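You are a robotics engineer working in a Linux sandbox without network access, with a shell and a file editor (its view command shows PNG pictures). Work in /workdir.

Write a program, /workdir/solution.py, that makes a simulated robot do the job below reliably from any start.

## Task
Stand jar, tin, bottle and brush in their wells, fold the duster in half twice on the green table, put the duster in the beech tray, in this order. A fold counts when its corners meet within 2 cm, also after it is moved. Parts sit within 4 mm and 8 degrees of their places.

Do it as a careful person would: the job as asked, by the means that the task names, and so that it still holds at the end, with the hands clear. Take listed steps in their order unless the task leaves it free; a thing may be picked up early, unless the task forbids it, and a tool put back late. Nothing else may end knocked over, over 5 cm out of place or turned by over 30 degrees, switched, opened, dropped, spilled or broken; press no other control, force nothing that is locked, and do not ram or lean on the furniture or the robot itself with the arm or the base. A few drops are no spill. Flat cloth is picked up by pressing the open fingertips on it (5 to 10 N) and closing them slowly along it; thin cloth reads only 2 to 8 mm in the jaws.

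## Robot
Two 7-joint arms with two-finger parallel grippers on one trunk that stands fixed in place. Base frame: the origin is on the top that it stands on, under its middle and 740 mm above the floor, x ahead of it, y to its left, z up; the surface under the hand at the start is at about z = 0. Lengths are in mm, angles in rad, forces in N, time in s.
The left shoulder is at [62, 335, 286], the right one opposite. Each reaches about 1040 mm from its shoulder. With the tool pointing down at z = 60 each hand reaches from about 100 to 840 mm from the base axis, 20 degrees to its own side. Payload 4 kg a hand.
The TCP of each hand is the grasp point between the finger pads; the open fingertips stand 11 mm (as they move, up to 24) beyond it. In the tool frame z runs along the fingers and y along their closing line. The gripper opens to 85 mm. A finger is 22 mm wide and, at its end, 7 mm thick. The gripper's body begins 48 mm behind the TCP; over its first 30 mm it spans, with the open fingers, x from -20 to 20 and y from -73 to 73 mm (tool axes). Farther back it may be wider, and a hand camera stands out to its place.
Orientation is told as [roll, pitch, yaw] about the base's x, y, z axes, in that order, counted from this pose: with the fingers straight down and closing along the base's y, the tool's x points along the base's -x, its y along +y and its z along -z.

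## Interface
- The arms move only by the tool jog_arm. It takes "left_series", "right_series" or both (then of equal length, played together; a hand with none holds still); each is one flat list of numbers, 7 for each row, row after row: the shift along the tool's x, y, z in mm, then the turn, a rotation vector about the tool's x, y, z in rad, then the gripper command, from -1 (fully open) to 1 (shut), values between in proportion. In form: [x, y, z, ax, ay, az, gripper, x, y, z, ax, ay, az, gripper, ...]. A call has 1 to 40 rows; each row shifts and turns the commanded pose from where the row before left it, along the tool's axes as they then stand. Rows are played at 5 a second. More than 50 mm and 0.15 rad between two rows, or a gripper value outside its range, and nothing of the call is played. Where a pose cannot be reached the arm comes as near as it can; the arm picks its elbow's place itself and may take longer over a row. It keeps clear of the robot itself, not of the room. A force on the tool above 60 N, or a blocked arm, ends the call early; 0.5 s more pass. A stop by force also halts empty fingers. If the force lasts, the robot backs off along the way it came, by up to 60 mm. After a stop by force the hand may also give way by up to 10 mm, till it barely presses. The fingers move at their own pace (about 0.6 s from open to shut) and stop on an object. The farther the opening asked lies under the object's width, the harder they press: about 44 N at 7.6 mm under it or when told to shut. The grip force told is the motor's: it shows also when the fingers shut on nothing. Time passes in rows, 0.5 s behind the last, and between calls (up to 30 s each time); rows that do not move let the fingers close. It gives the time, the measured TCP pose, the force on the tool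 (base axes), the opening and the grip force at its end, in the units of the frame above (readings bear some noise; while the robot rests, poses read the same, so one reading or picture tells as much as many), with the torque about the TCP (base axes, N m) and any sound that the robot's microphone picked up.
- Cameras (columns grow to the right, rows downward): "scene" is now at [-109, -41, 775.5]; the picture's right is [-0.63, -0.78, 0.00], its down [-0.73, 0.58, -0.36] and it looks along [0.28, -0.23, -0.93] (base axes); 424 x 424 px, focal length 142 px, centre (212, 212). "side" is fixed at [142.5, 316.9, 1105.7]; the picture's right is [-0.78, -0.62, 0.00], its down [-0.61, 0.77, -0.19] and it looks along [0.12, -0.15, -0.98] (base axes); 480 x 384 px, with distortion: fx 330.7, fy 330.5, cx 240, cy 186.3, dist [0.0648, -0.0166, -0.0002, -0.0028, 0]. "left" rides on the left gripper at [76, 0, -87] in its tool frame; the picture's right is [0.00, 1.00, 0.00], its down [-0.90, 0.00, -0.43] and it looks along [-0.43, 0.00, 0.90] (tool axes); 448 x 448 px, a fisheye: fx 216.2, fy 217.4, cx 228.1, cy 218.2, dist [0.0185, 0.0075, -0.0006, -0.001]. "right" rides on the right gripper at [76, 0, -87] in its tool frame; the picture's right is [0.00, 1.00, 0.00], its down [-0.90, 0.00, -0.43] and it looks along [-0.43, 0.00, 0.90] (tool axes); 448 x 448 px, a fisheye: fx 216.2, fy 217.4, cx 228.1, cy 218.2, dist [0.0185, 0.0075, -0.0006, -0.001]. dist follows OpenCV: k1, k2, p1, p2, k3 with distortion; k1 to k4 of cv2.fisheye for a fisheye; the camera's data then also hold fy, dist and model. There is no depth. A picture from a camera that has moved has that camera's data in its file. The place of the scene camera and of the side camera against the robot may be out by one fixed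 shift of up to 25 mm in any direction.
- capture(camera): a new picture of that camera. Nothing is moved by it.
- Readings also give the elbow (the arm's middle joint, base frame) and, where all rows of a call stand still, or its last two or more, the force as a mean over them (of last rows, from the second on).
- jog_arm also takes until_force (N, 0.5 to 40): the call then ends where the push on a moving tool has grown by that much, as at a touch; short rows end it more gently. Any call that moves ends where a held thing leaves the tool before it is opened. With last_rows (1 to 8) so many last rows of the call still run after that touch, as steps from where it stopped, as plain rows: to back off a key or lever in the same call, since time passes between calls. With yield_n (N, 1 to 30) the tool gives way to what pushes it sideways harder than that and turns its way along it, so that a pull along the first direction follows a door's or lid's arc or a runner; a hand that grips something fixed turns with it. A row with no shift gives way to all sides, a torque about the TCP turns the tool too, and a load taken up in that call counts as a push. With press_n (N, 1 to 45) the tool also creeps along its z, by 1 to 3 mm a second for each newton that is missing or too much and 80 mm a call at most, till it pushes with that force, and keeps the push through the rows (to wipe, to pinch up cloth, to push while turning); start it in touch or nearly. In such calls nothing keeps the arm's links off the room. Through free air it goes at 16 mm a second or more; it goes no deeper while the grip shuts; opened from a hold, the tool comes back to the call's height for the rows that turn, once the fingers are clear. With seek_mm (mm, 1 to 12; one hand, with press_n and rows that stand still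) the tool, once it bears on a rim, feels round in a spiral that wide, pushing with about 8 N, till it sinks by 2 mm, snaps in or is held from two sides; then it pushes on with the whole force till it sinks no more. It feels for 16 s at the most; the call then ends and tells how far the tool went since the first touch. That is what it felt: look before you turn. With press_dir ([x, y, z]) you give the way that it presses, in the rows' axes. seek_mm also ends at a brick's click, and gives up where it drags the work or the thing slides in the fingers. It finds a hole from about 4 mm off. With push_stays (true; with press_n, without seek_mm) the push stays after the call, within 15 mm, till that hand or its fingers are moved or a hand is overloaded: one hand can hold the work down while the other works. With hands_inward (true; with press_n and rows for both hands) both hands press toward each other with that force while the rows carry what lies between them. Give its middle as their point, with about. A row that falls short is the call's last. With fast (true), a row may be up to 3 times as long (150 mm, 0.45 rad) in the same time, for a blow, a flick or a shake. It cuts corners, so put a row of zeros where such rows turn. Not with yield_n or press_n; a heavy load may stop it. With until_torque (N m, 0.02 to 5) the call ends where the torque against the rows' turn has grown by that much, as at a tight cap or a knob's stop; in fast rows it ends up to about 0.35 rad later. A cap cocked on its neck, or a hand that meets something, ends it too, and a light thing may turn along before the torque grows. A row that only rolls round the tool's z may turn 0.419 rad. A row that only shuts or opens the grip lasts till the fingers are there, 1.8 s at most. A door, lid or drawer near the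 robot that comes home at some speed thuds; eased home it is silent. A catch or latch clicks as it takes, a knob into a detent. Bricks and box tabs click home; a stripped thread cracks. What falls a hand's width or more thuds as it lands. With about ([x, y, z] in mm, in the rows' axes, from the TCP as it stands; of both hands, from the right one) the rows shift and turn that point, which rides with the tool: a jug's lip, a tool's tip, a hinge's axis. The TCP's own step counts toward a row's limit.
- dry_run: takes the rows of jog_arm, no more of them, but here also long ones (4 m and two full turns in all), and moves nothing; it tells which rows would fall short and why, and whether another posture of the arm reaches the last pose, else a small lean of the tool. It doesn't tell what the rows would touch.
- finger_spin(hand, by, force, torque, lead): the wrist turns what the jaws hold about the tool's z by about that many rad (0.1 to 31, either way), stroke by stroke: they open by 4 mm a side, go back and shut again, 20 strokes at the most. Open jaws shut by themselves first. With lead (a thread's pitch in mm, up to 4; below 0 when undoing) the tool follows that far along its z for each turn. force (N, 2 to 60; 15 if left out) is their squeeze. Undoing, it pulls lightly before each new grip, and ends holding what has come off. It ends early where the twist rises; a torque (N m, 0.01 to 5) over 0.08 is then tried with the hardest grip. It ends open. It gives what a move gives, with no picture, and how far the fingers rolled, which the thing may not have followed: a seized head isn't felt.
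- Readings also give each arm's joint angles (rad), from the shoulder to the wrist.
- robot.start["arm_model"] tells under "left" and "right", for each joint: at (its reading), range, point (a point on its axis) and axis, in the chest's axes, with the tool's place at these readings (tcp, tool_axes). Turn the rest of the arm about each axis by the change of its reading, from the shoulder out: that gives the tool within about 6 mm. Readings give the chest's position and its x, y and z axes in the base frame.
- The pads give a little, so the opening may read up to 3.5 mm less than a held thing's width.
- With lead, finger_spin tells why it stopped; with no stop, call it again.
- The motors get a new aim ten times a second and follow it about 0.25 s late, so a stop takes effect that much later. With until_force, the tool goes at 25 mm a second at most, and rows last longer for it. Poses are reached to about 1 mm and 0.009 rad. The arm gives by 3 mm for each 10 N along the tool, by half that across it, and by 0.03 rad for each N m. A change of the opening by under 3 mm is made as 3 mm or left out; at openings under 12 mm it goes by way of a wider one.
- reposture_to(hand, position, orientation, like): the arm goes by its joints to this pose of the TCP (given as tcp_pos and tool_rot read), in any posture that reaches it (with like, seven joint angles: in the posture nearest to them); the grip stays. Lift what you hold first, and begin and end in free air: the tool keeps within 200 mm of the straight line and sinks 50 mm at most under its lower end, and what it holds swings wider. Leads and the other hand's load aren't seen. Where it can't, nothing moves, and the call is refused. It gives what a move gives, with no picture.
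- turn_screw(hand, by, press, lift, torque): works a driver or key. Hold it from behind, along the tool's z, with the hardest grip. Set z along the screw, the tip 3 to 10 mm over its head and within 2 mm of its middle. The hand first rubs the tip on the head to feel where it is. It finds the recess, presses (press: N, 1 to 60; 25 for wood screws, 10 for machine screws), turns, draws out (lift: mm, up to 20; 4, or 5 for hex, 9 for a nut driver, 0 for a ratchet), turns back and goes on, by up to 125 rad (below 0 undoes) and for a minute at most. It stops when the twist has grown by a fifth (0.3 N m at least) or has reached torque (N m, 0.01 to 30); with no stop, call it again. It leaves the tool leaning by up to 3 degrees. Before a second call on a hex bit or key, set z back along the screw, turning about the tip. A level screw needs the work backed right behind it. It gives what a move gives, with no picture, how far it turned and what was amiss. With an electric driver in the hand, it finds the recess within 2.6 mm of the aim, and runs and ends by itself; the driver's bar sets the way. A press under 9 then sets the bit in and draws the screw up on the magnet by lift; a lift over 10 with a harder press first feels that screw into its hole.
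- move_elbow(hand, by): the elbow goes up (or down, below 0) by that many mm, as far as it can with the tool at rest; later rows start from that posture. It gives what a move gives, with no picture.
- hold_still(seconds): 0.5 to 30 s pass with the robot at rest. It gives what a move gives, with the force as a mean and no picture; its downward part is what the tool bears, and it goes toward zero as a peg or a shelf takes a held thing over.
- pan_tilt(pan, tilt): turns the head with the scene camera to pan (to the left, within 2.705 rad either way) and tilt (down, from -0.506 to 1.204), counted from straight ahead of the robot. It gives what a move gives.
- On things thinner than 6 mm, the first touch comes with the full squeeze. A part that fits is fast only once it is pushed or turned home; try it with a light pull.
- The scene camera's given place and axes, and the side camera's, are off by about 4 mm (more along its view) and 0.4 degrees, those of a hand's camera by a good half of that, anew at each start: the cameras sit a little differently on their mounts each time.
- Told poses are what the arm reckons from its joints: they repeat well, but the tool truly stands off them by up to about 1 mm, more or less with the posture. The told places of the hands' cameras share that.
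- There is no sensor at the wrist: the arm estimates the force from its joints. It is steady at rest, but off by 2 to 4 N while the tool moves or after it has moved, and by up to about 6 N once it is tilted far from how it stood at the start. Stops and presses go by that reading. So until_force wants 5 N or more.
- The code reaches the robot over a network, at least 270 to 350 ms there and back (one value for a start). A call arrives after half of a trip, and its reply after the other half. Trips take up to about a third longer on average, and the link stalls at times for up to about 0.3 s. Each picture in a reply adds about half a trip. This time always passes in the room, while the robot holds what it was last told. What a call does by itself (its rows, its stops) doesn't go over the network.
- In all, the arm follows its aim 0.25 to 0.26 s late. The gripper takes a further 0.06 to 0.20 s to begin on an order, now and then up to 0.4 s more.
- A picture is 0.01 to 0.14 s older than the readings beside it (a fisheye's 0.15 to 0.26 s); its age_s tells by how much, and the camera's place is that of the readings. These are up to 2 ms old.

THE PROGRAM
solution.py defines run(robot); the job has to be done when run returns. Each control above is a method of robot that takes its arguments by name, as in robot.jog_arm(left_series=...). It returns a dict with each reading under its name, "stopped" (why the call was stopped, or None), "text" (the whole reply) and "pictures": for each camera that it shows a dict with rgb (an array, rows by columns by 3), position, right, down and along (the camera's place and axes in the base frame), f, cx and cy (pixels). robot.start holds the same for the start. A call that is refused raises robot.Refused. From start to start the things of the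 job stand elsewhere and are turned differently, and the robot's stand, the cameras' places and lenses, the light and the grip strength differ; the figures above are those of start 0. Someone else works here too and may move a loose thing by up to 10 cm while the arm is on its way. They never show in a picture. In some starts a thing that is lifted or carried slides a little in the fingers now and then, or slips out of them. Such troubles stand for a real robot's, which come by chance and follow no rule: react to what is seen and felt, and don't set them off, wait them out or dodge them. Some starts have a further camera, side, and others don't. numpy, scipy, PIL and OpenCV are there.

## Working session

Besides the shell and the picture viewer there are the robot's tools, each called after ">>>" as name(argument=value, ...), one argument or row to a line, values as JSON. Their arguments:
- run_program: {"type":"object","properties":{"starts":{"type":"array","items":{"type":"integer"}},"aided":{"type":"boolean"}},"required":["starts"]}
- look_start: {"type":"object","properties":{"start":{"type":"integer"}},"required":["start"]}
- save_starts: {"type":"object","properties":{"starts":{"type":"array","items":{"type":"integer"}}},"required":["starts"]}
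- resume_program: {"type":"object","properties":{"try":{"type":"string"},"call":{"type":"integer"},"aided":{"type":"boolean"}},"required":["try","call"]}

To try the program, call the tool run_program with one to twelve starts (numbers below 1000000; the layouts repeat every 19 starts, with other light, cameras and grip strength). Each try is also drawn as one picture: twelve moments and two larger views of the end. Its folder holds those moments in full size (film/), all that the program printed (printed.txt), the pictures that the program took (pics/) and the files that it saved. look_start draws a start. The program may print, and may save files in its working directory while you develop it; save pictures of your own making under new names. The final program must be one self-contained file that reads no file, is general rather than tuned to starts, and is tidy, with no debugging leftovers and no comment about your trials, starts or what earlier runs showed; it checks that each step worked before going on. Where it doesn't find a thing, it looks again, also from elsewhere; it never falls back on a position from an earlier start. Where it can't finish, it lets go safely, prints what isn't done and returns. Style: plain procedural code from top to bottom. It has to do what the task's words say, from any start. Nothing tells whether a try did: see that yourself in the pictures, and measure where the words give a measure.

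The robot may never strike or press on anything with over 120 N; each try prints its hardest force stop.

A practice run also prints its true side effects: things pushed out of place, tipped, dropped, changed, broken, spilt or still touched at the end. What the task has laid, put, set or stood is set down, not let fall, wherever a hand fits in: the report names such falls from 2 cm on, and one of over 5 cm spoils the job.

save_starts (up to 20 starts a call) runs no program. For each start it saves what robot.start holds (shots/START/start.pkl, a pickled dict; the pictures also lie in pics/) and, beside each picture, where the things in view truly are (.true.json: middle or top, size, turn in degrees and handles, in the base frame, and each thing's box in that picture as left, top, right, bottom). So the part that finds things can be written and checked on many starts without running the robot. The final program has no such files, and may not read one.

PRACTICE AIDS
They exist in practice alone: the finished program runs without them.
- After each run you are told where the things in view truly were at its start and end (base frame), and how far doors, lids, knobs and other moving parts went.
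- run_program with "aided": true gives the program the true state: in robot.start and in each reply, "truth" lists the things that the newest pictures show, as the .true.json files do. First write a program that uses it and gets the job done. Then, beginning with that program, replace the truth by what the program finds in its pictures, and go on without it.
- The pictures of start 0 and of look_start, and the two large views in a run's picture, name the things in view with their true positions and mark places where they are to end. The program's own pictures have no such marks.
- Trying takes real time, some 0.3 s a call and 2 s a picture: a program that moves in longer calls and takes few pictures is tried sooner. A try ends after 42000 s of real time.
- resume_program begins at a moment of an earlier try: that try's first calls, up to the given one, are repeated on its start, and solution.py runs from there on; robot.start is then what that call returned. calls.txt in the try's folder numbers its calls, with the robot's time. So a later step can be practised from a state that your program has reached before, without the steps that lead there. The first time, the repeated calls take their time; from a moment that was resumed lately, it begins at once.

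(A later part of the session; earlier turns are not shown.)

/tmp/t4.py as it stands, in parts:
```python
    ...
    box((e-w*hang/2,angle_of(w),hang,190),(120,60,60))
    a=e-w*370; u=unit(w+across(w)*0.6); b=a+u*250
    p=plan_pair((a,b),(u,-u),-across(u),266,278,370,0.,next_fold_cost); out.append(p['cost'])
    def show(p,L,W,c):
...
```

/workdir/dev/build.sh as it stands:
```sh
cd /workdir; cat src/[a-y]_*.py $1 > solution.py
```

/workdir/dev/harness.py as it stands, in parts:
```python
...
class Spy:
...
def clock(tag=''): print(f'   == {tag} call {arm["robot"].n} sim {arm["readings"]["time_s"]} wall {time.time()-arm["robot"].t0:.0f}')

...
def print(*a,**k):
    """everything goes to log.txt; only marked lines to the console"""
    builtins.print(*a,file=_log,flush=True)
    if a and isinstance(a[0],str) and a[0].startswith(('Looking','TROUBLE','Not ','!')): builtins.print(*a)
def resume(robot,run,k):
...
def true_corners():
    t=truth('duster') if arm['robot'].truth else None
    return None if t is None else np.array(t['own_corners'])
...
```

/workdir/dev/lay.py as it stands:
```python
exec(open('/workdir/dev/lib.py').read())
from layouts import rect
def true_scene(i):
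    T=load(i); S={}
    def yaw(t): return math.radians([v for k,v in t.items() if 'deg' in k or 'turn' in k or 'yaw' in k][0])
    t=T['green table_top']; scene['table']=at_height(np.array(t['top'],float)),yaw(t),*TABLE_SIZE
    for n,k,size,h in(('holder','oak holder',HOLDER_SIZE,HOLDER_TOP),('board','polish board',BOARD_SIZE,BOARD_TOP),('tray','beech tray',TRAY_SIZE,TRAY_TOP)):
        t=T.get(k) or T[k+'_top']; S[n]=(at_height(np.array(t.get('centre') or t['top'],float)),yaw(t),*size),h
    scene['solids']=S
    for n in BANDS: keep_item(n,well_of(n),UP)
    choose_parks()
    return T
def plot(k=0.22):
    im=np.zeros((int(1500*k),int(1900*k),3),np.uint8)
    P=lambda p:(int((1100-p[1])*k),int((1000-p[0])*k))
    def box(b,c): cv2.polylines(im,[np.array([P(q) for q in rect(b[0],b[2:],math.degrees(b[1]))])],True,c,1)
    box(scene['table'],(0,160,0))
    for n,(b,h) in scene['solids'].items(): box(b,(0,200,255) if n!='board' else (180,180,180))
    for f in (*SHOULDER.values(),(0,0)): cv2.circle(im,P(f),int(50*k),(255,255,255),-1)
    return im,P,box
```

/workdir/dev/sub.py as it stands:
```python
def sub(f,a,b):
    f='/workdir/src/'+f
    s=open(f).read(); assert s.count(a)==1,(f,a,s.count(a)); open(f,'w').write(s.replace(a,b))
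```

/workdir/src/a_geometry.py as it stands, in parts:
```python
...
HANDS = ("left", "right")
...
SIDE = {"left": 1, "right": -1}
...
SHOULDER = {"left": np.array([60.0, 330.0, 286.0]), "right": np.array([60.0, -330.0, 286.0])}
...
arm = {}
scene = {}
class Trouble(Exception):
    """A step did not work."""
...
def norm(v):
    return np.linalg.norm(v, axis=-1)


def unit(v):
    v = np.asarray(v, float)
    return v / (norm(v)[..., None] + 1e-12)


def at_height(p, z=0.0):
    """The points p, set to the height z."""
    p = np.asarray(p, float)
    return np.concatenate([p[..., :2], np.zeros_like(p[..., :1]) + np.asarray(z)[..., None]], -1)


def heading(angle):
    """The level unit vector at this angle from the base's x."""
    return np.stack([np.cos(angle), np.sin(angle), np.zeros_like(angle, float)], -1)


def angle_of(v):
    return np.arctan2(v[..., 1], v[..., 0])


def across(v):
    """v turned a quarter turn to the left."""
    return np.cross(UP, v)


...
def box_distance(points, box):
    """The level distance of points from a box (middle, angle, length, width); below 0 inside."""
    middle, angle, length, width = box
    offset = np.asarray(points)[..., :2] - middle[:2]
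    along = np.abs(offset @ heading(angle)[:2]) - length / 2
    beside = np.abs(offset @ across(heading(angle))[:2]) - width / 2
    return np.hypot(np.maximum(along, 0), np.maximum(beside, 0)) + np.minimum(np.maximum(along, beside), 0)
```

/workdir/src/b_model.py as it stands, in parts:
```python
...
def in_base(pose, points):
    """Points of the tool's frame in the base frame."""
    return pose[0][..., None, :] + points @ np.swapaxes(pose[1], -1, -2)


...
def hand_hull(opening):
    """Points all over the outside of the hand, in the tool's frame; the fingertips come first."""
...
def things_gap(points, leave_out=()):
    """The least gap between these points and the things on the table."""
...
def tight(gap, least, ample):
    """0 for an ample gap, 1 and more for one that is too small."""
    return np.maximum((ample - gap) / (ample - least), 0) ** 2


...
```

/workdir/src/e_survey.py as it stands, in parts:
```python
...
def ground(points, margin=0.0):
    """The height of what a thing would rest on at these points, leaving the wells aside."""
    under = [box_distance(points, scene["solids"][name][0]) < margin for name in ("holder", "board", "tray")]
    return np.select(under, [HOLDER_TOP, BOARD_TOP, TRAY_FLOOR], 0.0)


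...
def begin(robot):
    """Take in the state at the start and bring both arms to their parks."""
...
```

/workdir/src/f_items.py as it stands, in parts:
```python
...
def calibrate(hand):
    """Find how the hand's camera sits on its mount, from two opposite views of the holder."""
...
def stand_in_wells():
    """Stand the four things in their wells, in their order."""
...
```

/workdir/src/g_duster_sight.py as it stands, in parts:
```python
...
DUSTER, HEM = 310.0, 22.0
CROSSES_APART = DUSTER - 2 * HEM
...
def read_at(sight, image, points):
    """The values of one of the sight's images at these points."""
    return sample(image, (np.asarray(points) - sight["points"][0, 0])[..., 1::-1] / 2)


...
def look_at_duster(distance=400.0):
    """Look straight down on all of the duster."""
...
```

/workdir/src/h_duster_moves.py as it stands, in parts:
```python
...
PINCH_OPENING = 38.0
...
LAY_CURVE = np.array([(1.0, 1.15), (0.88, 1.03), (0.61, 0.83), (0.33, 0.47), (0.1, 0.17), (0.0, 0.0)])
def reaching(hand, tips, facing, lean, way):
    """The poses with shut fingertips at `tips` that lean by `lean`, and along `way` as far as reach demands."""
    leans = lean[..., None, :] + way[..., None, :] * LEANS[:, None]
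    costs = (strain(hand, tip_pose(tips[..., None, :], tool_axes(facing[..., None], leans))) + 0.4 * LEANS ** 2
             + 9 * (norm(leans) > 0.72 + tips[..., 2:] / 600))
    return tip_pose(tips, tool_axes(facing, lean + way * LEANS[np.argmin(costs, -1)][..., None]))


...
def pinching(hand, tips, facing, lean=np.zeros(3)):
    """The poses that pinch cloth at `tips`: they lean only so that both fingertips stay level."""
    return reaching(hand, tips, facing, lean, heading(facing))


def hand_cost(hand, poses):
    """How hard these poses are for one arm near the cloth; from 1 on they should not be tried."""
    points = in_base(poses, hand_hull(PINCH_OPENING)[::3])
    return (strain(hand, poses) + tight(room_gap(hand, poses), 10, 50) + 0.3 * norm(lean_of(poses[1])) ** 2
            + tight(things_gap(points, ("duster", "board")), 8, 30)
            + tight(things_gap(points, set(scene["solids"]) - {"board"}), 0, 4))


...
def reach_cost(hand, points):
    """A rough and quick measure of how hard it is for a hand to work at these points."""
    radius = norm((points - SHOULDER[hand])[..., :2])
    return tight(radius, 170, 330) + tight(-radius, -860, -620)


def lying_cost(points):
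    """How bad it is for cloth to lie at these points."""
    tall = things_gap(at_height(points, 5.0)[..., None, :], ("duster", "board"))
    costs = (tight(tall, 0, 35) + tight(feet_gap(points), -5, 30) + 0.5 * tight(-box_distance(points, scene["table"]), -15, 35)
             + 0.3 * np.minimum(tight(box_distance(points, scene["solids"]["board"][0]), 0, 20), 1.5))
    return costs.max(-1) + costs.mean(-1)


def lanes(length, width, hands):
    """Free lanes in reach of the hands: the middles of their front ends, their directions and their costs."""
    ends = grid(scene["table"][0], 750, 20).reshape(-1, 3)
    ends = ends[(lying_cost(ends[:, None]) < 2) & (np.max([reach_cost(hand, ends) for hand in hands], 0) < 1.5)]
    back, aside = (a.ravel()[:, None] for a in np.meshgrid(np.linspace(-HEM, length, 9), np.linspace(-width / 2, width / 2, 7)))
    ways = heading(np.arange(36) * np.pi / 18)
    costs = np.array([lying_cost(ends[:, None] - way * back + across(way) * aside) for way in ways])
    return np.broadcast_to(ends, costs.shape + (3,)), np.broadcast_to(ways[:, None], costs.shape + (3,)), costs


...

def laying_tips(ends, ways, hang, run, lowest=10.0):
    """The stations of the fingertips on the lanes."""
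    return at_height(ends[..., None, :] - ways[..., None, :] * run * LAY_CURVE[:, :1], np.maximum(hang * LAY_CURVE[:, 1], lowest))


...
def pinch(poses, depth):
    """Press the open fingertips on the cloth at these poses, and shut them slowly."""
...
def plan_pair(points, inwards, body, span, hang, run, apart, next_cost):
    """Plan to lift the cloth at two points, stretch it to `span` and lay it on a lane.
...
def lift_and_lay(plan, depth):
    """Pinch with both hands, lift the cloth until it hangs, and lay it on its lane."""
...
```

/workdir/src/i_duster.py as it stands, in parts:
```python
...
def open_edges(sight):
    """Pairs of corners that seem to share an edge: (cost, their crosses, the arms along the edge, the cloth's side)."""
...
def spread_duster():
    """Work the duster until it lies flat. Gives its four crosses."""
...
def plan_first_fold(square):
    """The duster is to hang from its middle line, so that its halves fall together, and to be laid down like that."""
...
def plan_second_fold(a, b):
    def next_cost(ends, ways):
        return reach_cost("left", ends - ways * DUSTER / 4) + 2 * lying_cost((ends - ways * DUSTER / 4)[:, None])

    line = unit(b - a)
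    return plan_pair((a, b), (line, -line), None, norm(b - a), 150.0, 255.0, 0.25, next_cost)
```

View /workdir/out/t.png

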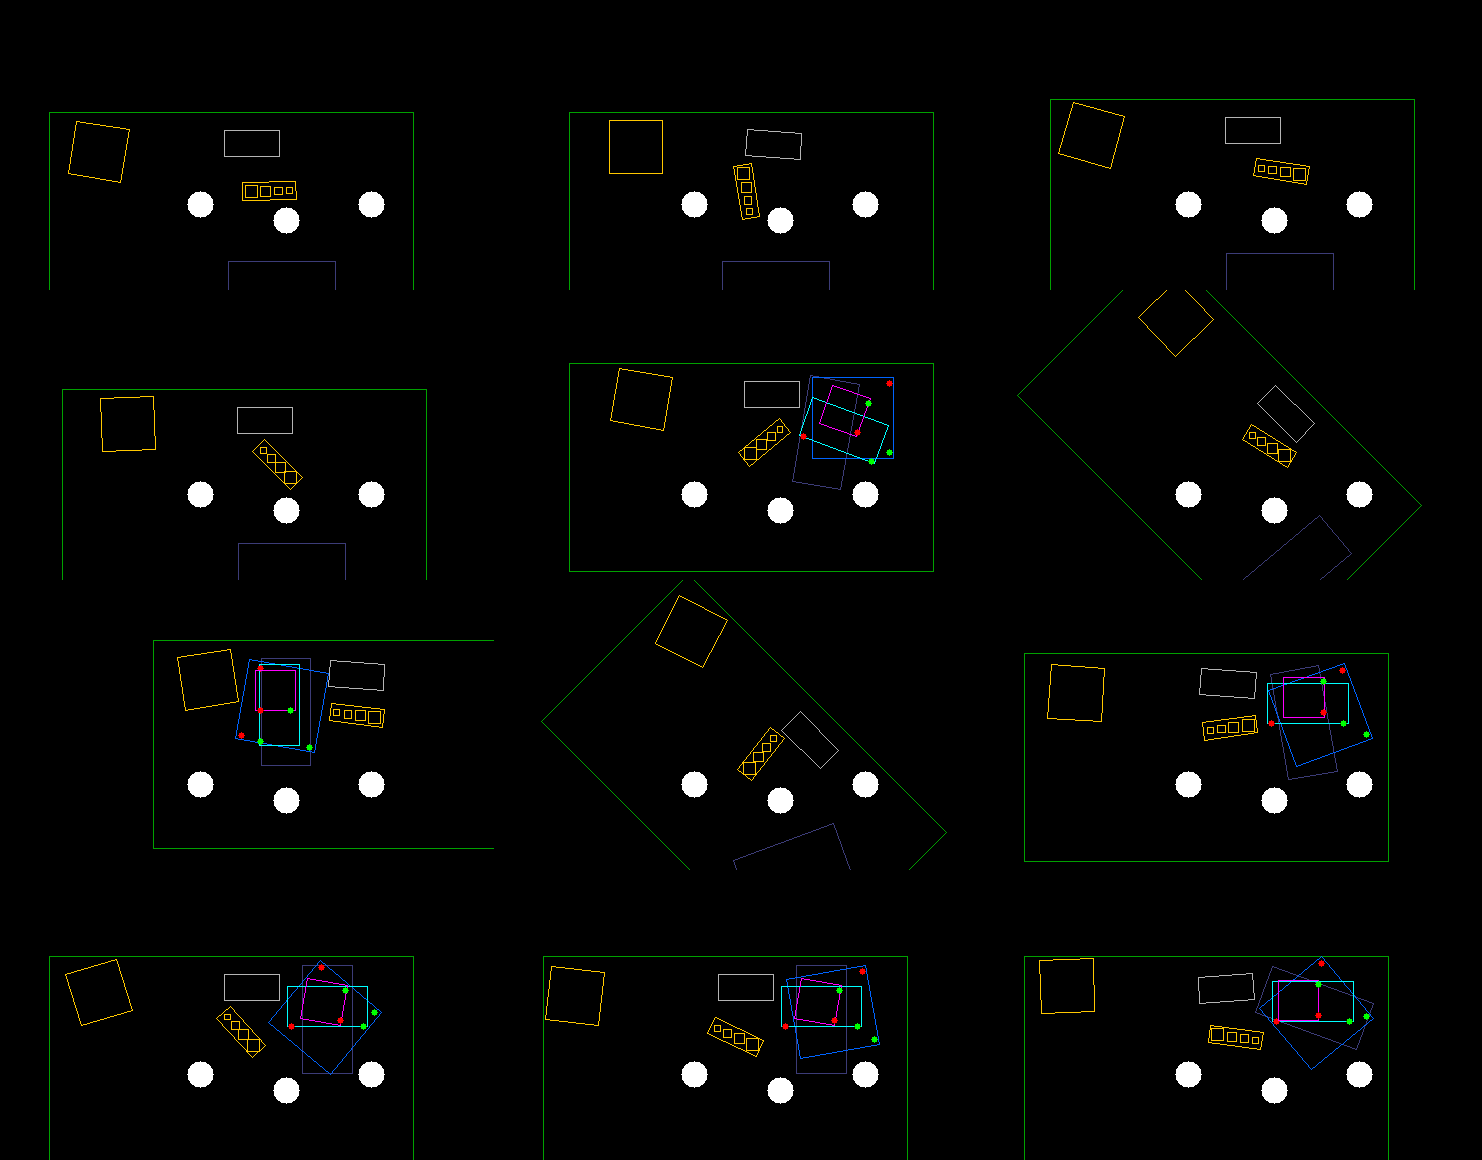

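```bash
cd /workdir; python - <<'E'
exec(open('/workdir/dev/sub.py').read())
sub('h_duster_moves.py','''    radius = norm((points - SHOULDER[hand])[..., :2])
    return tight(radius, 170, 330) + tight(-radius, -860, -620)
''','''    offset = at_height(points - SHOULDER[hand])
    return tight(norm(offset), 170, 330) + tight(-norm(offset), -860, -620) + tight(SIDE[hand] * angle_of(offset), -1.55, -1.2)
''')
sub('h_duster_moves.py','''    ends = ends[(lying_cost(ends[:, None]) < 2) &''','''    ends = ends[(ends[:, 0] > 60) & (lying_cost(ends[:, None]) < 2) &''')
sub('h_duster_moves.py','''    points = in_base(poses, hand_hull(PINCH_OPENING)[::3])''','''    points = in_base(poses, hand_hull(PINCH_OPENING)[::3])''')
E
python /tmp/t4.py 14 7 4 13 9 0 6 10 12 15 16 18
```

```text
14 [0.57  inf] 2
7 [0.6 inf] 1
4 [0.56  inf] 2
13 [0.59  inf] 2
9 [0.26 0.32 0.15 0.19] 9
0 [0.16 1.28 0.28 0.22] 8
6 [0.53  inf] 2
10 [0.4  0.28 0.08 0.16] 9
12 [0.52  inf] 2
15 [0.15 0.94 0.2  0.15] 7
16 [0.33 0.57 0.94 0.72] 7
18 [0.55  inf] 2
```

View /workdir/out/t.png

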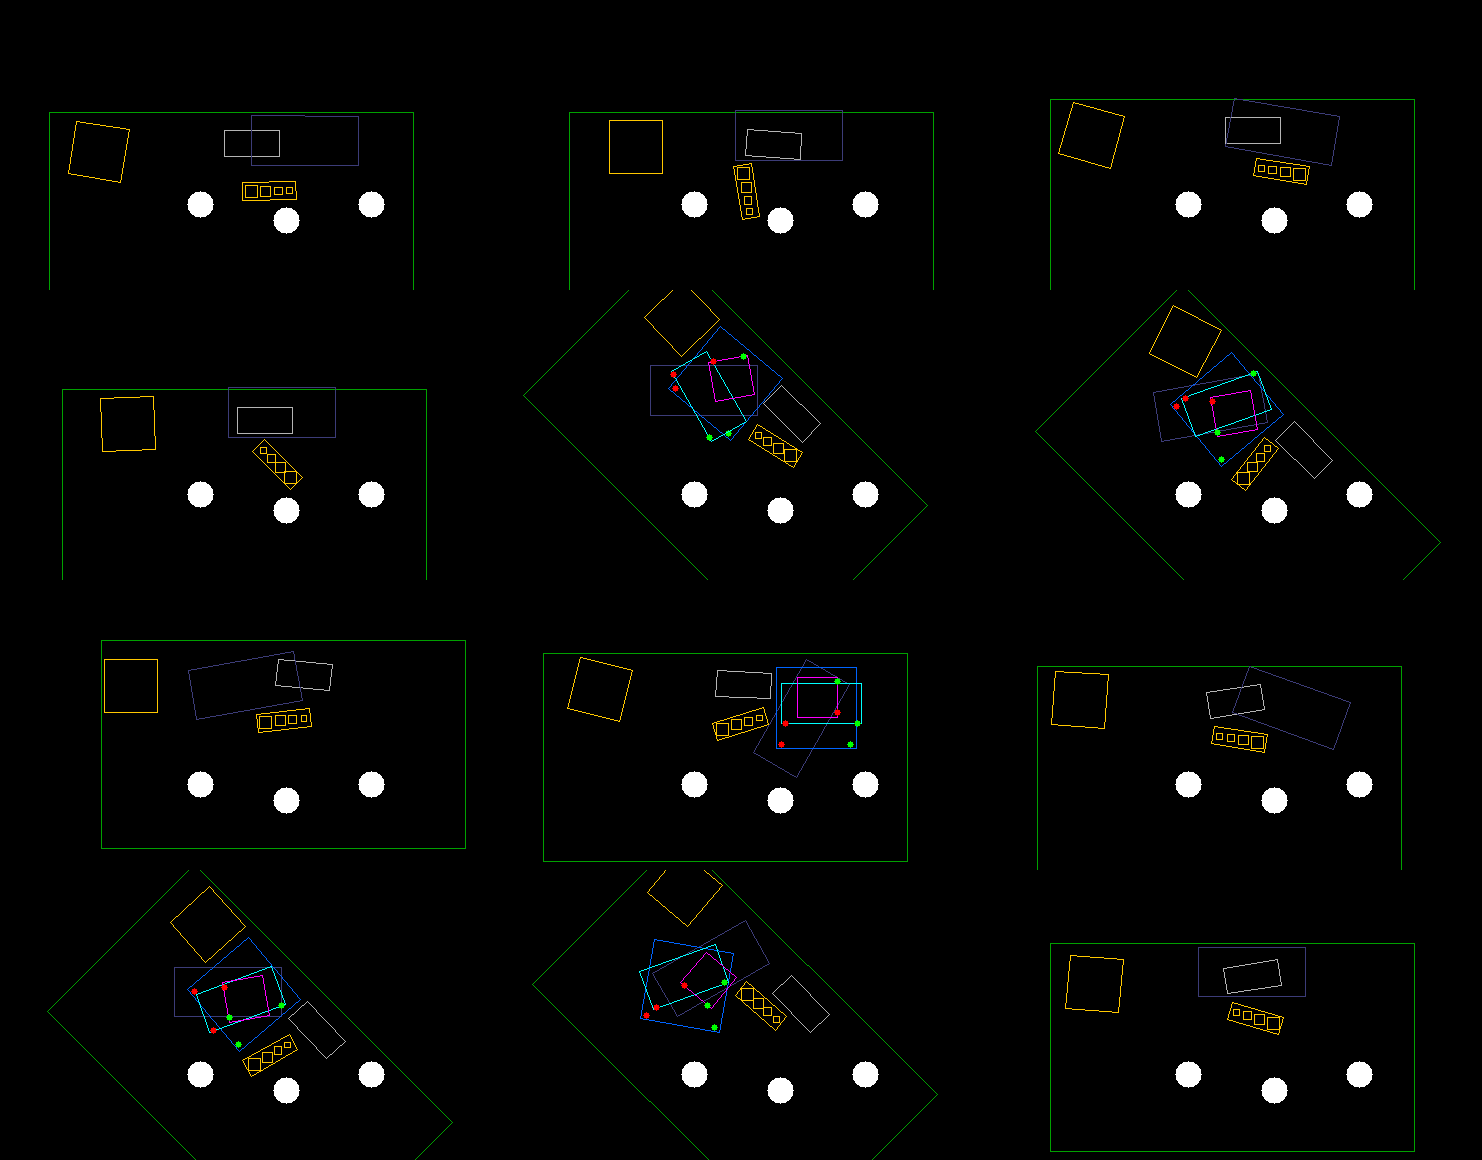

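```bash
cd /workdir; python - <<'E'
exec(open('/workdir/dev/sub.py').read())
sub('h_duster_moves.py','''    """The poses that pinch cloth at `tips`: they lean only so that both fingertips stay level."""
    return reaching(hand, tips, facing, lean, heading(facing))''','''    """The poses that pinch cloth under `tips`: they lean only so that both fingertips stay level."""
    return reaching(hand, at_height(tips, ground(tips)), facing, lean, heading(facing))''')
sub('h_duster_moves.py','''def laying_tips(ends, ways, hang, run, lowest=10.0):
    """The stations of the fingertips on the lanes."""
    return at_height(ends[..., None, :] - ways[..., None, :] * run * LAY_CURVE[:, :1], np.maximum(hang * LAY_CURVE[:, 1], lowest))''','''def laying_tips(ends, ways, hang, run):
    """The stations of the fingertips on the lanes."""
    return at_height(ends[..., None, :] - ways[..., None, :] * run * LAY_CURVE[:, :1], np.maximum(hang * LAY_CURVE[:, 1], 11.0))''')
sub('h_duster_moves.py','''0.3 * np.minimum(tight(box_distance(points, scene["solids"]["board"][0]), 0, 20), 1.5))''','''0.4 * np.minimum(tight(box_distance(points, scene["solids"]["board"][0]), -10, 20), 1.5))''')
sub('h_duster_moves.py','''            + tight(things_gap(points, set(scene["solids"]) - {"board"}), 0, 4))''','''            + tight(things_gap(points, set(scene["solids"]) - {"board"}), -1, 2))''')
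s=open('/tmp/t4.py').read()
s=s.replace("a=e-w*370; u=unit(w+across(w)*0.6); b=a+u*250\n    p=plan_pair((a,b),(u,-u),-across(u),266,278,370,0.,next_fold_cost); out.append(p['cost'])",
"""ps=[]
    for sg in (1,-1):
        a=e-w*370; u=unit(w+across(w)*0.6*sg); b=a+u*200
        ps.append(plan_pair((a,b),(u,-u),-across(u)*sg,266,278,370,0.,next_fold_cost))
    out+=[q['cost'] for q in ps]; p=min(ps,key=lambda q:q['cost'])""")
open('/tmp/t4.py','w').write(s)
E
python /tmp/t4.py 14 7 4 13 6 12 18 5 2
```

```text
14 [0.72 4.12 4.6  1.47 0.43] 10
7 [0.72 3.1  4.33 1.38 1.37] 9
4 [0.71 3.17 3.07 2.2  1.35] 10
13 [0.72 3.02 3.03 0.57 0.89] 10
6 [0.68 0.58 0.72 0.49 1.94] 11
12 [0.51 1.64 1.4  0.23 0.43] 10
18 [0.7  2.46 0.78 0.2  1.06] 11
5 [0.55 0.77 1.04 0.15 0.67] 11
2 [0.7   inf 0.7  0.36 0.54] 8
```

View /workdir/out/t.png

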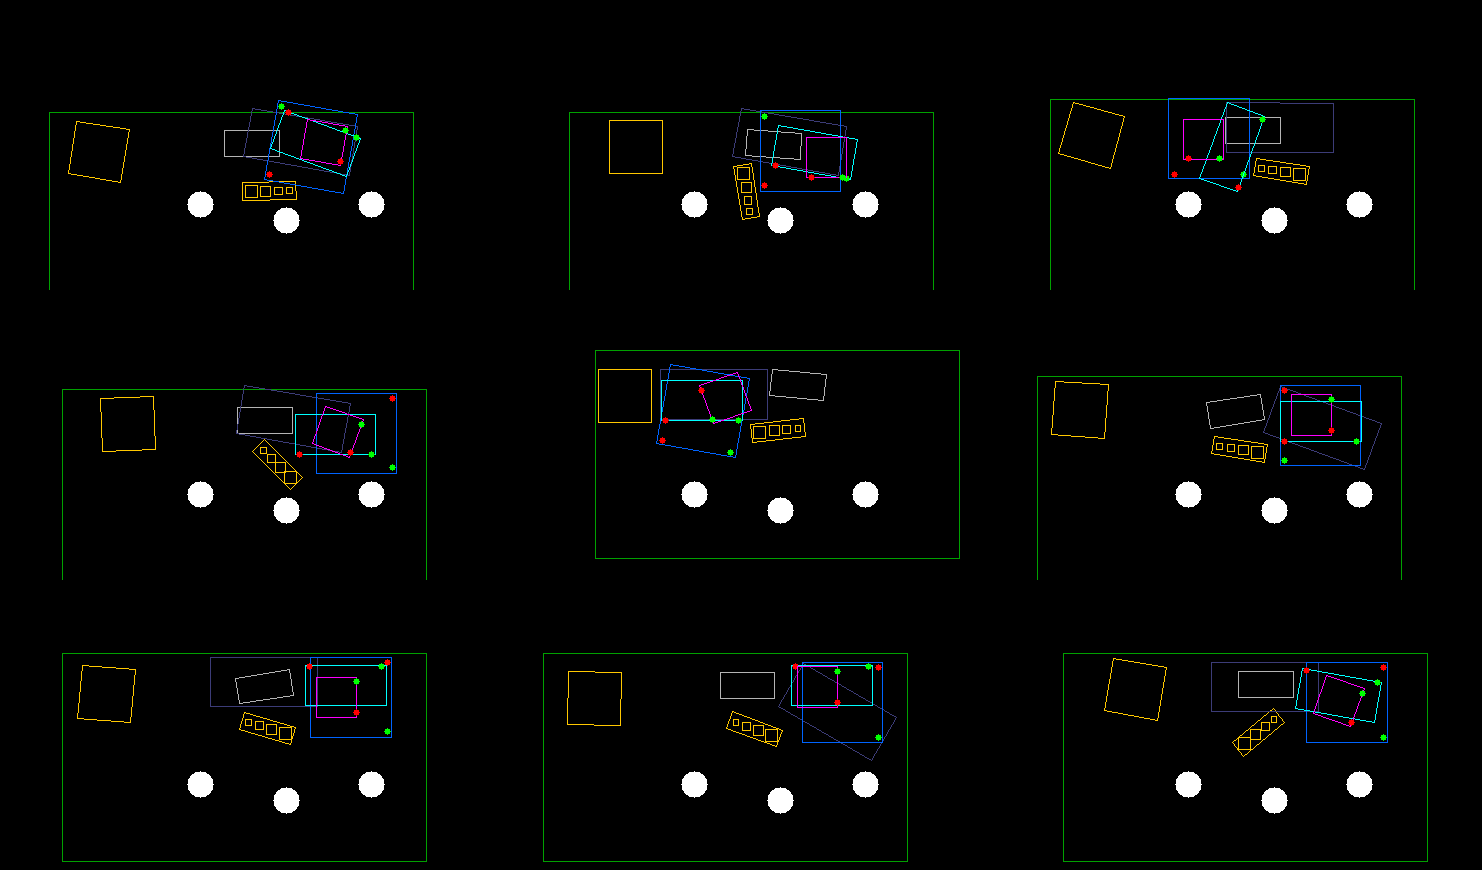

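```bash
cd /workdir; cat >> src/g_duster_sight.py <<'E'


def extent(sight, start, way, breadth=30.0):
    """How far the duster reaches from a point along a direction."""
    lines = start + across(way) * np.linspace(-breadth / 2, breadth / 2, 7)[:, None, None] + way * np.arange(0.5, 330)[:, None]
    return read_at(sight, sight["mask"].astype(np.float32), lines).sum(-1).mean()
E
cat >> src/i_duster.py <<'E'


def half_fold(sight):
    """Measure the duster after the first fold. Gives the two points of its middle line at which to pinch."""
    edges = [edge for edge in open_edges(sight) if abs(norm(edge[1][0] - edge[1][1]) - CROSSES_APART) < 10]
    if not edges:
        raise Trouble("the first fold has no straight open edge")
    _, (a, b), _, body = edges[0]
    along = unit(b - a)
    inward = across(along) * np.sign(across(along) @ body)
    middle = (a + b) / 2
    depths = [extent(sight, middle + along * s, inward) for s in (-100, 0, 100)]
    hems = [extent(sight, middle + along * s, -inward) for s in (-100, 0, 100)]
    ends = [[extent(sight, middle + inward * s, along * sign) for sign in (-1, 1)] for s in (25, 95)]
    print("half", round(norm(b - a)), np.round(depths, 1), np.round(hems, 1), np.round(ends, 1).tolist())  # DEBUG
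    shifts = [(far - near) / 2 for near, far in ends]
    return (middle + along * shifts[0] + inward * (max(0, 2 * (depths[1] - 131)) - HEM + 18),
            middle + along * shifts[1] + inward * (depths[1] - 22))
E
cat > dev/x5.py <<'E'
def gaps():
    C=true_corners(); return [round(float(norm(C[i]-C[j]))) for i in range(4) for j in range(i)]
def run(robot):
    spy=Spy(robot); spy.quiet=True
    begin(spy)
    try:
        stand_in_wells(); clock('items')
        for h in HANDS: calibrate(h)
        square=spread_duster(); clock('flat'); print('! flat at',arm['readings']['time_s'])
        lift_and_lay(plan_first_fold(square),1.0)
        s=look_at_duster(340.); print('! half',gaps())
        lift_and_lay(plan_second_fold(*half_fold(s)),2.5)
        s=look_at_duster(260.); print('! quarter',gaps())
    except Trouble as t: print('TROUBLE',t)
    except Exception: print('TROUBLE',traceback.format_exc()[-600:])
    clock('end')
E
sed -i "s/startswith(('Looking','TROUBLE','Not ','!'))/startswith(('TROUBLE','Not ','!'))/" dev/harness.py
sh dev/build.sh "dev/harness.py dev/x5.py"; python -c "import solution"
```

```text
(no output)
```

>>> run_program(
  starts=[0,1,2,3,5,9,10,11,13,14,17,7],
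  aided=true,
)

```text
start 0: the program ran to its end; ended at 714 s after 282 calls; force stops 0; side effects: none; picture: runs/031_start0/film.png
truly, at the start (base frame, mm): oak holder middle [177.0, 73.0, 14.0], turned -39.0 degrees; beeswax jar middle [340.0, -3.0, 27.0], turned 108.0 degrees; polish tin middle [149.0, -131.0, 43.0], turned -45.0 degrees; oil bottle middle [254.0, -228.0, 15.0], turned -135.0 degrees; stubby brush middle [270.0, -52.0, 53.0], turned 97.0 degrees; duster middle [434.0, 460.0, 25.0], its own corners [[389.0, 485.0, 1.0], [495.0, 543.0, 7.0], [527.0, 482.0, 1.0], [379.0, 440.0, 1.0]], 17% lying open; green table top [88.0, 138.0, 0.0], turned 45.0 degrees; beech tray top [647.0, 341.0, 4.0], turned 63.0 degrees; beech tray middle [647.0, 341.0, 13.0], turned 63.0 degrees; polish board middle [230.0, -117.0, 4.0], turned 45.0 degrees
truly, at the end (base frame, mm): oak holder middle [177.0, 73.0, 14.0], turned -39.0 degrees; beeswax jar middle [123.0, 118.0, 35.0], turned -165.0 degrees; polish tin middle [167.0, 81.0, 43.0], turned 6.0 degrees; oil bottle middle [204.0, 50.0, 50.0], turned 87.0 degrees; stubby brush middle [238.0, 23.0, 53.0], turned 117.0 degrees; duster middle [510.0, 288.0, 23.0], its own corners [[595.0, 381.0, 5.0], [581.0, 305.0, 23.0], [587.0, 304.0, 5.0], [435.0, 289.0, 3.0]], 21% lying open; green table top [88.0, 138.0, 0.0], turned 45.0 degrees; beech tray top [647.0, 341.0, 4.0], turned 63.0 degrees; polish board middle [230.0, -117.0, 4.0], turned 45.0 degrees
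TROUBLE the duster could not be spread

start 1: the program ran to its end; ended at 881 s after 307 calls; force stops 0; side effects: none; picture: runs/031_start1/film.png
truly, at the start (base frame, mm): oak holder middle [326.0, -272.0, 14.0], turned 83.0 degrees; beeswax jar middle [436.0, -104.0, 27.0], turned -14.0 degrees; polish tin middle [444.0, -311.0, 43.0], turned -168.0 degrees; oil bottle middle [575.0, -342.0, 15.0], turned 86.0 degrees; stubby brush middle [504.0, -205.0, 53.0], turned -139.0 degrees; duster middle [265.0, 373.0, 24.0], its own corners [[215.0, 388.0, 1.0], [294.0, 465.0, 8.0], [338.0, 424.0, 1.0], [242.0, 317.0, 30.0]], 18% lying open; green table top [215.0, -190.0, 0.0], turned 90.0 degrees; beech tray top [463.0, 300.0, 4.0], turned 99.0 degrees; beech tray middle [463.0, 300.0, 13.0], turned 99.0 degrees; polish board middle [479.0, -272.0, 4.0], turned 86.0 degrees
truly, at the end (base frame, mm): oak holder middle [327.0, -272.0, 14.0], turned 83.0 degrees; beeswax jar middle [318.0, -341.0, 35.0], turned 8.0 degrees; polish tin middle [326.0, -285.0, 43.0], turned -85.0 degrees; oil bottle middle [332.0, -236.0, 50.0], turned -154.0 degrees; stubby brush middle [336.0, -194.0, 53.0], turned 110.0 degrees; duster middle [410.0, 28.0, 6.0], its own corners [[492.0, -45.0, 12.0], [454.0, -57.0, 1.0], [474.0, -54.0, 4.0], [491.0, -38.0, 1.0]], 27% lying open; green table top [215.0, -190.0, 0.0], turned 90.0 degrees; beech tray top [463.0, 300.0, 4.0], turned 99.0 degrees; beech tray middle [463.0, 300.0, 13.0], turned 99.0 degrees; polish board middle [479.0, -271.0, 4.0], turned 86.0 degrees
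! flat at 791.4
! half [312, 317, 12, 11, 309, 314]
! quarter [41, 22, 20, 13, 42, 24]

start 2: the program ran to its end; ended at 763 s after 247 calls; force stops 0; side effects: none; picture: runs/031_start2/film.png
truly, at the start (base frame, mm): oak holder middle [260.0, 60.0, 14.0], turned -51.0 degrees; beeswax jar middle [456.0, 116.0, 35.0], turned -144.0 degrees; polish tin middle [418.0, -67.0, 43.0], turned -46.0 degrees; oil bottle middle [546.0, -15.0, 15.0], turned -92.0 degrees; stubby brush middle [468.0, 34.0, 53.0], turned 96.0 degrees; duster middle [151.0, 599.0, 26.0], its own corners [[111.0, 634.0, 1.0], [185.0, 680.0, 4.0], [239.0, 646.0, 1.0], [103.0, 578.0, 35.0]], 15% lying open; green table top [165.0, 110.0, 0.0], turned 90.0 degrees; beech tray top [426.0, 533.0, 4.0], turned 80.0 degrees; beech tray middle [426.0, 533.0, 13.0], turned 80.0 degrees; polish board middle [445.0, 30.0, 4.0], turned 90.0 degrees
truly, at the end (base frame, mm): oak holder middle [260.0, 61.0, 14.0], turned -51.0 degrees; beeswax jar middle [217.0, 114.0, 35.0], turned 134.0 degrees; polish tin middle [382.0, -169.0, 19.0], turned -140.0 degrees; oil bottle middle [546.0, -15.0, 15.0], turned -92.0 degrees; stubby brush middle [468.0, 34.0, 53.0], turned 96.0 degrees; duster middle [151.0, 599.0, 26.0], its own corners [[111.0, 634.0, 1.0], [185.0, 680.0, 4.0], [239.0, 646.0, 1.0], [103.0, 578.0, 35.0]], 15% lying open; green table top [165.0, 110.0, 0.0], turned 90.0 degrees; beech tray top [426.0, 533.0, 4.0], turned 80.0 degrees; polish board middle [445.0, 30.0, 4.0], turned 90.0 degrees
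TROUBLE not all four things could be stood in their wells

start 3: the program ran to its end; ended at 955 s after 310 calls; force stops 0; side effects: none; picture: runs/031_start3/film.png
truly, at the start (base frame, mm): oak holder middle [223.0, 172.0, 14.0], turned 42.0 degrees; beeswax jar middle [377.0, 208.0, 35.0], turned 90.0 degrees; polish tin middle [500.0, 174.0, 19.0], turned 90.0 degrees; oil bottle middle [436.0, 102.0, 50.0], turned -179.0 degrees; stubby brush middle [427.0, 220.0, 53.0], turned -1.0 degrees; duster middle [172.0, 727.0, 26.0], its own corners [[128.0, 743.0, 1.0], [206.0, 823.0, 6.0], [237.0, 785.0, 1.0], [128.0, 663.0, 1.0]], 18% lying open; green table top [115.0, 210.0, 0.0], turned 90.0 degrees; beech tray top [375.0, 719.0, 4.0], turned 107.0 degrees; polish board middle [395.0, 130.0, 4.0], turned 90.0 degrees; beech tray middle [375.0, 719.0, 13.0], turned 107.0 degrees
truly, at the end (base frame, mm): oak holder middle [223.0, 172.0, 14.0], turned 42.0 degrees; beeswax jar middle [172.0, 126.0, 35.0], turned 87.0 degrees; polish tin middle [214.0, 163.0, 43.0], turned 64.0 degrees; oil bottle middle [248.0, 195.0, 50.0], turned 176.0 degrees; stubby brush middle [281.0, 225.0, 53.0], turned -19.0 degrees; duster middle [331.0, -224.0, 2.0], its own corners [[195.0, -394.0, 1.0], [212.0, -127.0, 5.0], [467.0, -53.0, 6.0], [483.0, -341.0, 1.0]], 95% lying open; green table top [115.0, 210.0, 0.0], turned 90.0 degrees; beech tray top [375.0, 719.0, 4.0], turned 107.0 degrees
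TROUBLE the duster could not be spread

start 5: the program ran to its end; ended at 788 s after 267 calls; force stops 0; side effects: none; picture: runs/031_start5/film.png
truly, at the start (base frame, mm): oak holder middle [272.0, 97.0, 14.0], turned 70.0 degrees; beeswax jar middle [467.0, 270.0, 27.0], turned 82.0 degrees; polish tin middle [341.0, 59.0, 19.0], turned 87.0 degrees; oil bottle middle [479.0, 38.0, 50.0], turned 8.0 degrees; stubby brush middle [469.0, 143.0, 53.0], turned 90.0 degrees; duster middle [217.0, 718.0, 23.0], its own corners [[170.0, 733.0, 5.0], [241.0, 806.0, 3.0], [288.0, 789.0, 1.0], [250.0, 594.0, 14.0]], 23% lying open; green table top [165.0, 210.0, 0.0], turned 90.0 degrees; beech tray top [390.0, 714.0, 4.0], turned 89.0 degrees; beech tray middle [390.0, 714.0, 13.0], turned 89.0 degrees; polish board middle [441.0, 125.0, 4.0], turned 90.0 degrees
truly, at the end (base frame, mm): oak holder middle [272.0, 98.0, 14.0], turned 70.0 degrees; beeswax jar middle [248.0, 34.0, 35.0], turned 137.0 degrees; polish tin middle [268.0, 87.0, 43.0], turned -128.0 degrees; oil bottle middle [285.0, 131.0, 50.0], turned -73.0 degrees; stubby brush middle [300.0, 172.0, 53.0], turned 9.0 degrees; duster middle [434.0, -269.0, 10.0], its own corners [[386.0, -441.0, 1.0], [361.0, -229.0, 1.0], [386.0, -73.0, 1.0], [509.0, -205.0, 31.0]], 40% lying open; green table top [165.0, 210.0, 0.0], turned 90.0 degrees; beech tray top [390.0, 714.0, 4.0], turned 89.0 degrees
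TROUBLE the duster could not be spread

start 9: the program ran to its end; ended at 700 s after 214 calls; force stops 0; side effects: none; picture: runs/031_start9/film.png
truly, at the start (base frame, mm): oak holder middle [246.0, 18.0, 14.0], turned 58.0 degrees; beeswax jar middle [361.0, -27.0, 35.0], turned 114.0 degrees; polish tin middle [276.0, -83.0, 43.0], turned -30.0 degrees; oil bottle middle [410.0, -137.0, 15.0], turned -135.0 degrees; stubby brush middle [435.0, -33.0, 53.0], turned -133.0 degrees; duster middle [639.0, 600.0, 24.0], its own corners [[613.0, 649.0, 6.0], [717.0, 640.0, 4.0], [720.0, 562.0, 1.0], [525.0, 562.0, 11.0]], 20% lying open; green table top [230.0, 209.0, 0.0], turned 45.0 degrees; beech tray top [736.0, 378.0, 4.0], turned 44.0 degrees; polish board middle [371.0, -46.0, 4.0], turned 45.0 degrees; beech tray middle [736.0, 378.0, 13.0], turned 44.0 degrees
truly, at the end (base frame, mm): oak holder middle [243.0, 11.0, 14.0], turned 56.0 degrees; beeswax jar middle [204.0, -45.0, 35.0], turned 155.0 degrees; polish tin middle [236.0, 1.0, 43.0], turned 70.0 degrees; oil bottle middle [263.0, 40.0, 50.0], turned -94.0 degrees; stubby brush middle [288.0, 76.0, 53.0], turned -118.0 degrees; duster middle [504.0, 194.0, 6.0], its own corners [[485.0, 96.0, 2.0], [461.0, 95.0, 7.0], [462.0, 97.0, 1.0], [464.0, 127.0, 4.0]], 26% lying open; green table top [230.0, 209.0, 0.0], turned 45.0 degrees; beech tray top [736.0, 378.0, 4.0], turned 44.0 degrees; polish board middle [371.0, -45.0, 4.0], turned 45.0 degrees; beech tray middle [736.0, 378.0, 13.0], turned 44.0 degrees
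! flat at 605.6
! half [313, 319, 12, 31, 292, 298]
! quarter [25, 23, 6, 37, 32, 30]

start 10: the program ran to its end; ended at 910 s after 296 calls; force stops 0; side effects: none; picture: runs/031_start10/film.png
truly, at the start (base frame, mm): oak holder middle [293.0, 153.0, 14.0], turned -73.0 degrees; beeswax jar middle [402.0, 289.0, 27.0], turned 87.0 degrees; polish tin middle [470.0, 109.0, 43.0], turned -38.0 degrees; oil bottle middle [433.0, 44.0, 50.0], turned -130.0 degrees; stubby brush middle [467.0, 185.0, 53.0], turned -175.0 degrees; duster middle [190.0, 670.0, 23.0], its own corners [[146.0, 665.0, 1.0], [184.0, 769.0, 8.0], [246.0, 734.0, 1.0], [150.0, 624.0, 1.0]], 16% lying open; green table top [165.0, 210.0, 0.0], turned 90.0 degrees; beech tray top [425.0, 692.0, 4.0], turned 76.0 degrees; beech tray middle [425.0, 692.0, 13.0], turned 76.0 degrees; polish board middle [444.0, 139.0, 4.0], turned 87.0 degrees
truly, at the end (base frame, mm): oak holder middle [286.0, 154.0, 14.0], turned -73.0 degrees; beeswax jar middle [266.0, 221.0, 35.0], turned -18.0 degrees; polish tin middle [283.0, 166.0, 43.0], turned -141.0 degrees; oil bottle middle [295.0, 120.0, 50.0], turned -68.0 degrees; stubby brush middle [309.0, 79.0, 53.0], turned -115.0 degrees; duster middle [348.0, -190.0, 2.0], its own corners [[547.0, -260.0, 2.0], [249.0, -347.0, 1.0], [143.0, -113.0, 5.0], [419.0, -14.0, 1.0]], 91% lying open; green table top [165.0, 210.0, 0.0], turned 90.0 degrees; beech tray top [425.0, 692.0, 4.0], turned 76.0 degrees; polish board middle [444.0, 139.0, 4.0], turned 87.0 degrees
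TROUBLE the duster could not be spread

start 11: the program ran to its end; ended at 323 s after 109 calls; force stops 0; side effects: none; picture: runs/031_start11/film.png
truly, at the start (base frame, mm): oak holder middle [202.0, 147.0, 14.0], turned -98.0 degrees; beeswax jar middle [367.0, 343.0, 27.0], turned -50.0 degrees; polish tin middle [367.0, 101.0, 43.0], turned 75.0 degrees; oil bottle middle [447.0, 40.0, 15.0], turned -172.0 degrees; stubby brush middle [394.0, 178.0, 53.0], turned -104.0 degrees; duster middle [140.0, 775.0, 23.0], its own corners [[94.0, 778.0, 1.0], [145.0, 854.0, 5.0], [211.0, 844.0, 2.0], [98.0, 695.0, 4.0]], 17% lying open; green table top [115.0, 260.0, 0.0], turned 90.0 degrees; beech tray top [399.0, 795.0, 4.0], turned 92.0 degrees; polish board middle [389.0, 184.0, 4.0], turned 94.0 degrees; beech tray middle [399.0, 795.0, 13.0], turned 92.0 degrees
truly, at the end (base frame, mm): oak holder middle [202.0, 147.0, 14.0], turned -98.0 degrees; beeswax jar middle [367.0, 343.0, 27.0], turned -50.0 degrees; polish tin middle [367.0, 101.0, 43.0], turned 75.0 degrees; oil bottle middle [447.0, 40.0, 15.0], turned -172.0 degrees; stubby brush middle [394.0, 178.0, 53.0], turned -104.0 degrees; duster middle [140.0, 775.0, 23.0], its own corners [[94.0, 778.0, 1.0], [145.0, 854.0, 5.0], [211.0, 844.0, 2.0], [98.0, 695.0, 4.0]], 17% lying open; green table top [115.0, 260.0, 0.0], turned 90.0 degrees; beech tray top [399.0, 795.0, 4.0], turned 92.0 degrees
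TROUBLE not all four things could be stood in their wells

start 13: the program ran to its end; ended at 779 s after 254 calls; force stops 0; side effects: none; picture: runs/031_start13/film.png
truly, at the start (base frame, mm): oak holder middle [175.0, 33.0, 14.0], turned 45.0 degrees; beeswax jar middle [358.0, 249.0, 27.0], turned -24.0 degrees; polish tin middle [446.0, 177.0, 19.0], turned 89.0 degrees; oil bottle middle [339.0, 0.0, 50.0], turned 166.0 degrees; stubby brush middle [373.0, 98.0, 53.0], turned 90.0 degrees; duster middle [106.0, 713.0, 21.0], its own corners [[63.0, 708.0, 1.0], [71.0, 816.0, 23.0], [171.0, 782.0, 1.0], [77.0, 671.0, 1.0]], 19% lying open; green table top [65.0, 160.0, 0.0], turned 90.0 degrees; beech tray top [331.0, 608.0, 4.0], turned 92.0 degrees; polish board middle [345.0, 80.0, 4.0], turned 90.0 degrees; beech tray middle [331.0, 608.0, 13.0], turned 92.0 degrees
truly, at the end (base frame, mm): oak holder middle [178.0, 33.0, 14.0], turned 43.0 degrees; beeswax jar middle [128.0, -14.0, 35.0], turned -11.0 degrees; polish tin middle [169.0, 25.0, 43.0], turned -161.0 degrees; oil bottle middle [204.0, 57.0, 50.0], turned 163.0 degrees; stubby brush middle [237.0, 87.0, 53.0], turned 75.0 degrees; duster middle [376.0, -331.0, 9.0], its own corners [[323.0, -233.0, 1.0], [354.0, -502.0, 7.0], [361.0, -285.0, 2.0], [388.0, -187.0, 23.0]], 38% lying open; green table top [65.0, 160.0, 0.0], turned 90.0 degrees; beech tray top [331.0, 608.0, 4.0], turned 92.0 degrees; beech tray middle [331.0, 608.0, 13.0], turned 92.0 degrees
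TROUBLE the duster could not be spread

start 14: the program ran to its end; ended at 1073 s after 358 calls; force stops 0; side effects: flannel is still touched; picture: runs/031_start14/film.png
truly, at the start (base frame, mm): oak holder middle [111.0, 64.0, 14.0], turned -89.0 degrees; beeswax jar middle [230.0, 290.0, 27.0], turned -69.0 degrees; polish tin middle [336.0, 175.0, 43.0], turned -179.0 degrees; oil bottle middle [339.0, 46.0, 50.0], turned 66.0 degrees; stubby brush middle [275.0, 163.0, 53.0], turned 134.0 degrees; duster middle [-6.0, 765.0, 20.0], its own corners [[-46.0, 794.0, 1.0], [27.0, 856.0, 7.0], [96.0, 798.0, 1.0], [-65.0, 727.0, 1.0]], 19% lying open; green table top [15.0, 210.0, 0.0], turned 90.0 degrees; beech tray top [263.0, 720.0, 4.0], turned 81.0 degrees; polish board middle [295.0, 130.0, 4.0], turned 90.0 degrees; beech tray middle [263.0, 720.0, 13.0], turned 81.0 degrees
truly, at the end (base frame, mm): oak holder middle [111.0, 64.0, 14.0], turned -88.0 degrees; beeswax jar middle [108.0, 134.0, 35.0], turned 69.0 degrees; polish tin middle [111.0, 78.0, 43.0], turned -148.0 degrees; oil bottle middle [112.0, 30.0, 50.0], turned 68.0 degrees; stubby brush middle [114.0, -15.0, 53.0], turned 120.0 degrees; duster middle [198.0, -320.0, 12.0], its own corners [[114.0, -472.0, 7.0], [123.0, -286.0, 33.0], [285.0, -278.0, 14.0], [373.0, -312.0, 1.0]], 42% lying open; green table top [15.0, 210.0, 0.0], turned 90.0 degrees; beech tray top [263.0, 720.0, 4.0], turned 81.0 degrees; beech tray middle [263.0, 720.0, 13.0], turned 81.0 degrees
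TROUBLE the duster could not be spread

start 17: the program ran to its end; ended at 846 s after 299 calls; force stops 0; side effects: none; picture: runs/031_start17/film.png
truly, at the start (base frame, mm): oak holder middle [278.0, 169.0, 14.0], turned 98.0 degrees; beeswax jar middle [402.0, 336.0, 27.0], turned -117.0 degrees; polish tin middle [478.0, 134.0, 43.0], turned -93.0 degrees; oil bottle middle [414.0, 95.0, 50.0], turned -146.0 degrees; stubby brush middle [362.0, 177.0, 45.0], turned -1.0 degrees; duster middle [140.0, 771.0, 24.0], its own corners [[81.0, 776.0, 1.0], [164.0, 864.0, 1.0], [203.0, 836.0, 1.0], [162.0, 642.0, 1.0]], 22% lying open; green table top [165.0, 260.0, 0.0], turned 90.0 degrees; beech tray top [410.0, 760.0, 4.0], turned 86.0 degrees; polish board middle [449.0, 177.0, 4.0], turned 86.0 degrees; beech tray middle [410.0, 760.0, 13.0], turned 86.0 degrees
truly, at the end (base frame, mm): oak holder middle [279.0, 171.0, 14.0], turned 98.0 degrees; beeswax jar middle [290.0, 102.0, 35.0], turned -48.0 degrees; polish tin middle [281.0, 158.0, 43.0], turned -39.0 degrees; oil bottle middle [274.0, 206.0, 50.0], turned -75.0 degrees; stubby brush middle [268.0, 248.0, 53.0], turned 53.0 degrees; duster middle [417.0, -248.0, 11.0], its own corners [[476.0, -377.0, 15.0], [341.0, -248.0, 1.0], [495.0, -79.0, 10.0], [464.0, -254.0, 1.0]], 33% lying open; green table top [165.0, 260.0, 0.0], turned 90.0 degrees; beech tray top [410.0, 760.0, 4.0], turned 86.0 degrees
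TROUBLE the duster could not be spread

start 7: the program ran to its end; ended at 713 s after 336 calls; force stops 0; side effects: none; picture: runs/031_start7/film.png
truly, at the start (base frame, mm): oak holder middle [109.0, 128.0, 14.0], turned -171.0 degrees; beeswax jar middle [309.0, 179.0, 27.0], turned -73.0 degrees; polish tin middle [390.0, -52.0, 19.0], turned -92.0 degrees; oil bottle middle [265.0, -71.0, 50.0], turned 40.0 degrees; stubby brush middle [318.0, 40.0, 53.0], turned 86.0 degrees; duster middle [62.0, 687.0, 24.0], its own corners [[11.0, 692.0, 1.0], [72.0, 765.0, 4.0], [138.0, 742.0, 3.0], [6.0, 599.0, 15.0]], 19% lying open; green table top [15.0, 110.0, 0.0], turned 90.0 degrees; beech tray top [280.0, 555.0, 4.0], turned 90.0 degrees; beech tray middle [280.0, 555.0, 13.0], turned 90.0 degrees; polish board middle [289.0, 24.0, 4.0], turned 86.0 degrees
truly, at the end (base frame, mm): oak holder middle [109.0, 128.0, 14.0], turned -171.0 degrees; beeswax jar middle [177.0, 139.0, 35.0], turned 26.0 degrees; polish tin middle [122.0, 130.0, 43.0], turned 72.0 degrees; oil bottle middle [75.0, 123.0, 50.0], turned 1.0 degrees; stubby brush middle [304.0, 254.0, 45.0], turned 88.0 degrees; duster middle [62.0, 687.0, 24.0], its own corners [[11.0, 692.0, 1.0], [72.0, 765.0, 4.0], [138.0, 742.0, 3.0], [6.0, 599.0, 15.0]], 19% lying open; green table top [15.0, 110.0, 0.0], turned 90.0 degrees; beech tray top [280.0, 555.0, 4.0], turned 90.0 degrees; polish board middle [289.0, 24.0, 4.0], turned 86.0 degrees; beech tray middle [280.0, 555.0, 13.0], turned 90.0 degrees
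TROUBLE not all four things could be stood in their wells
```

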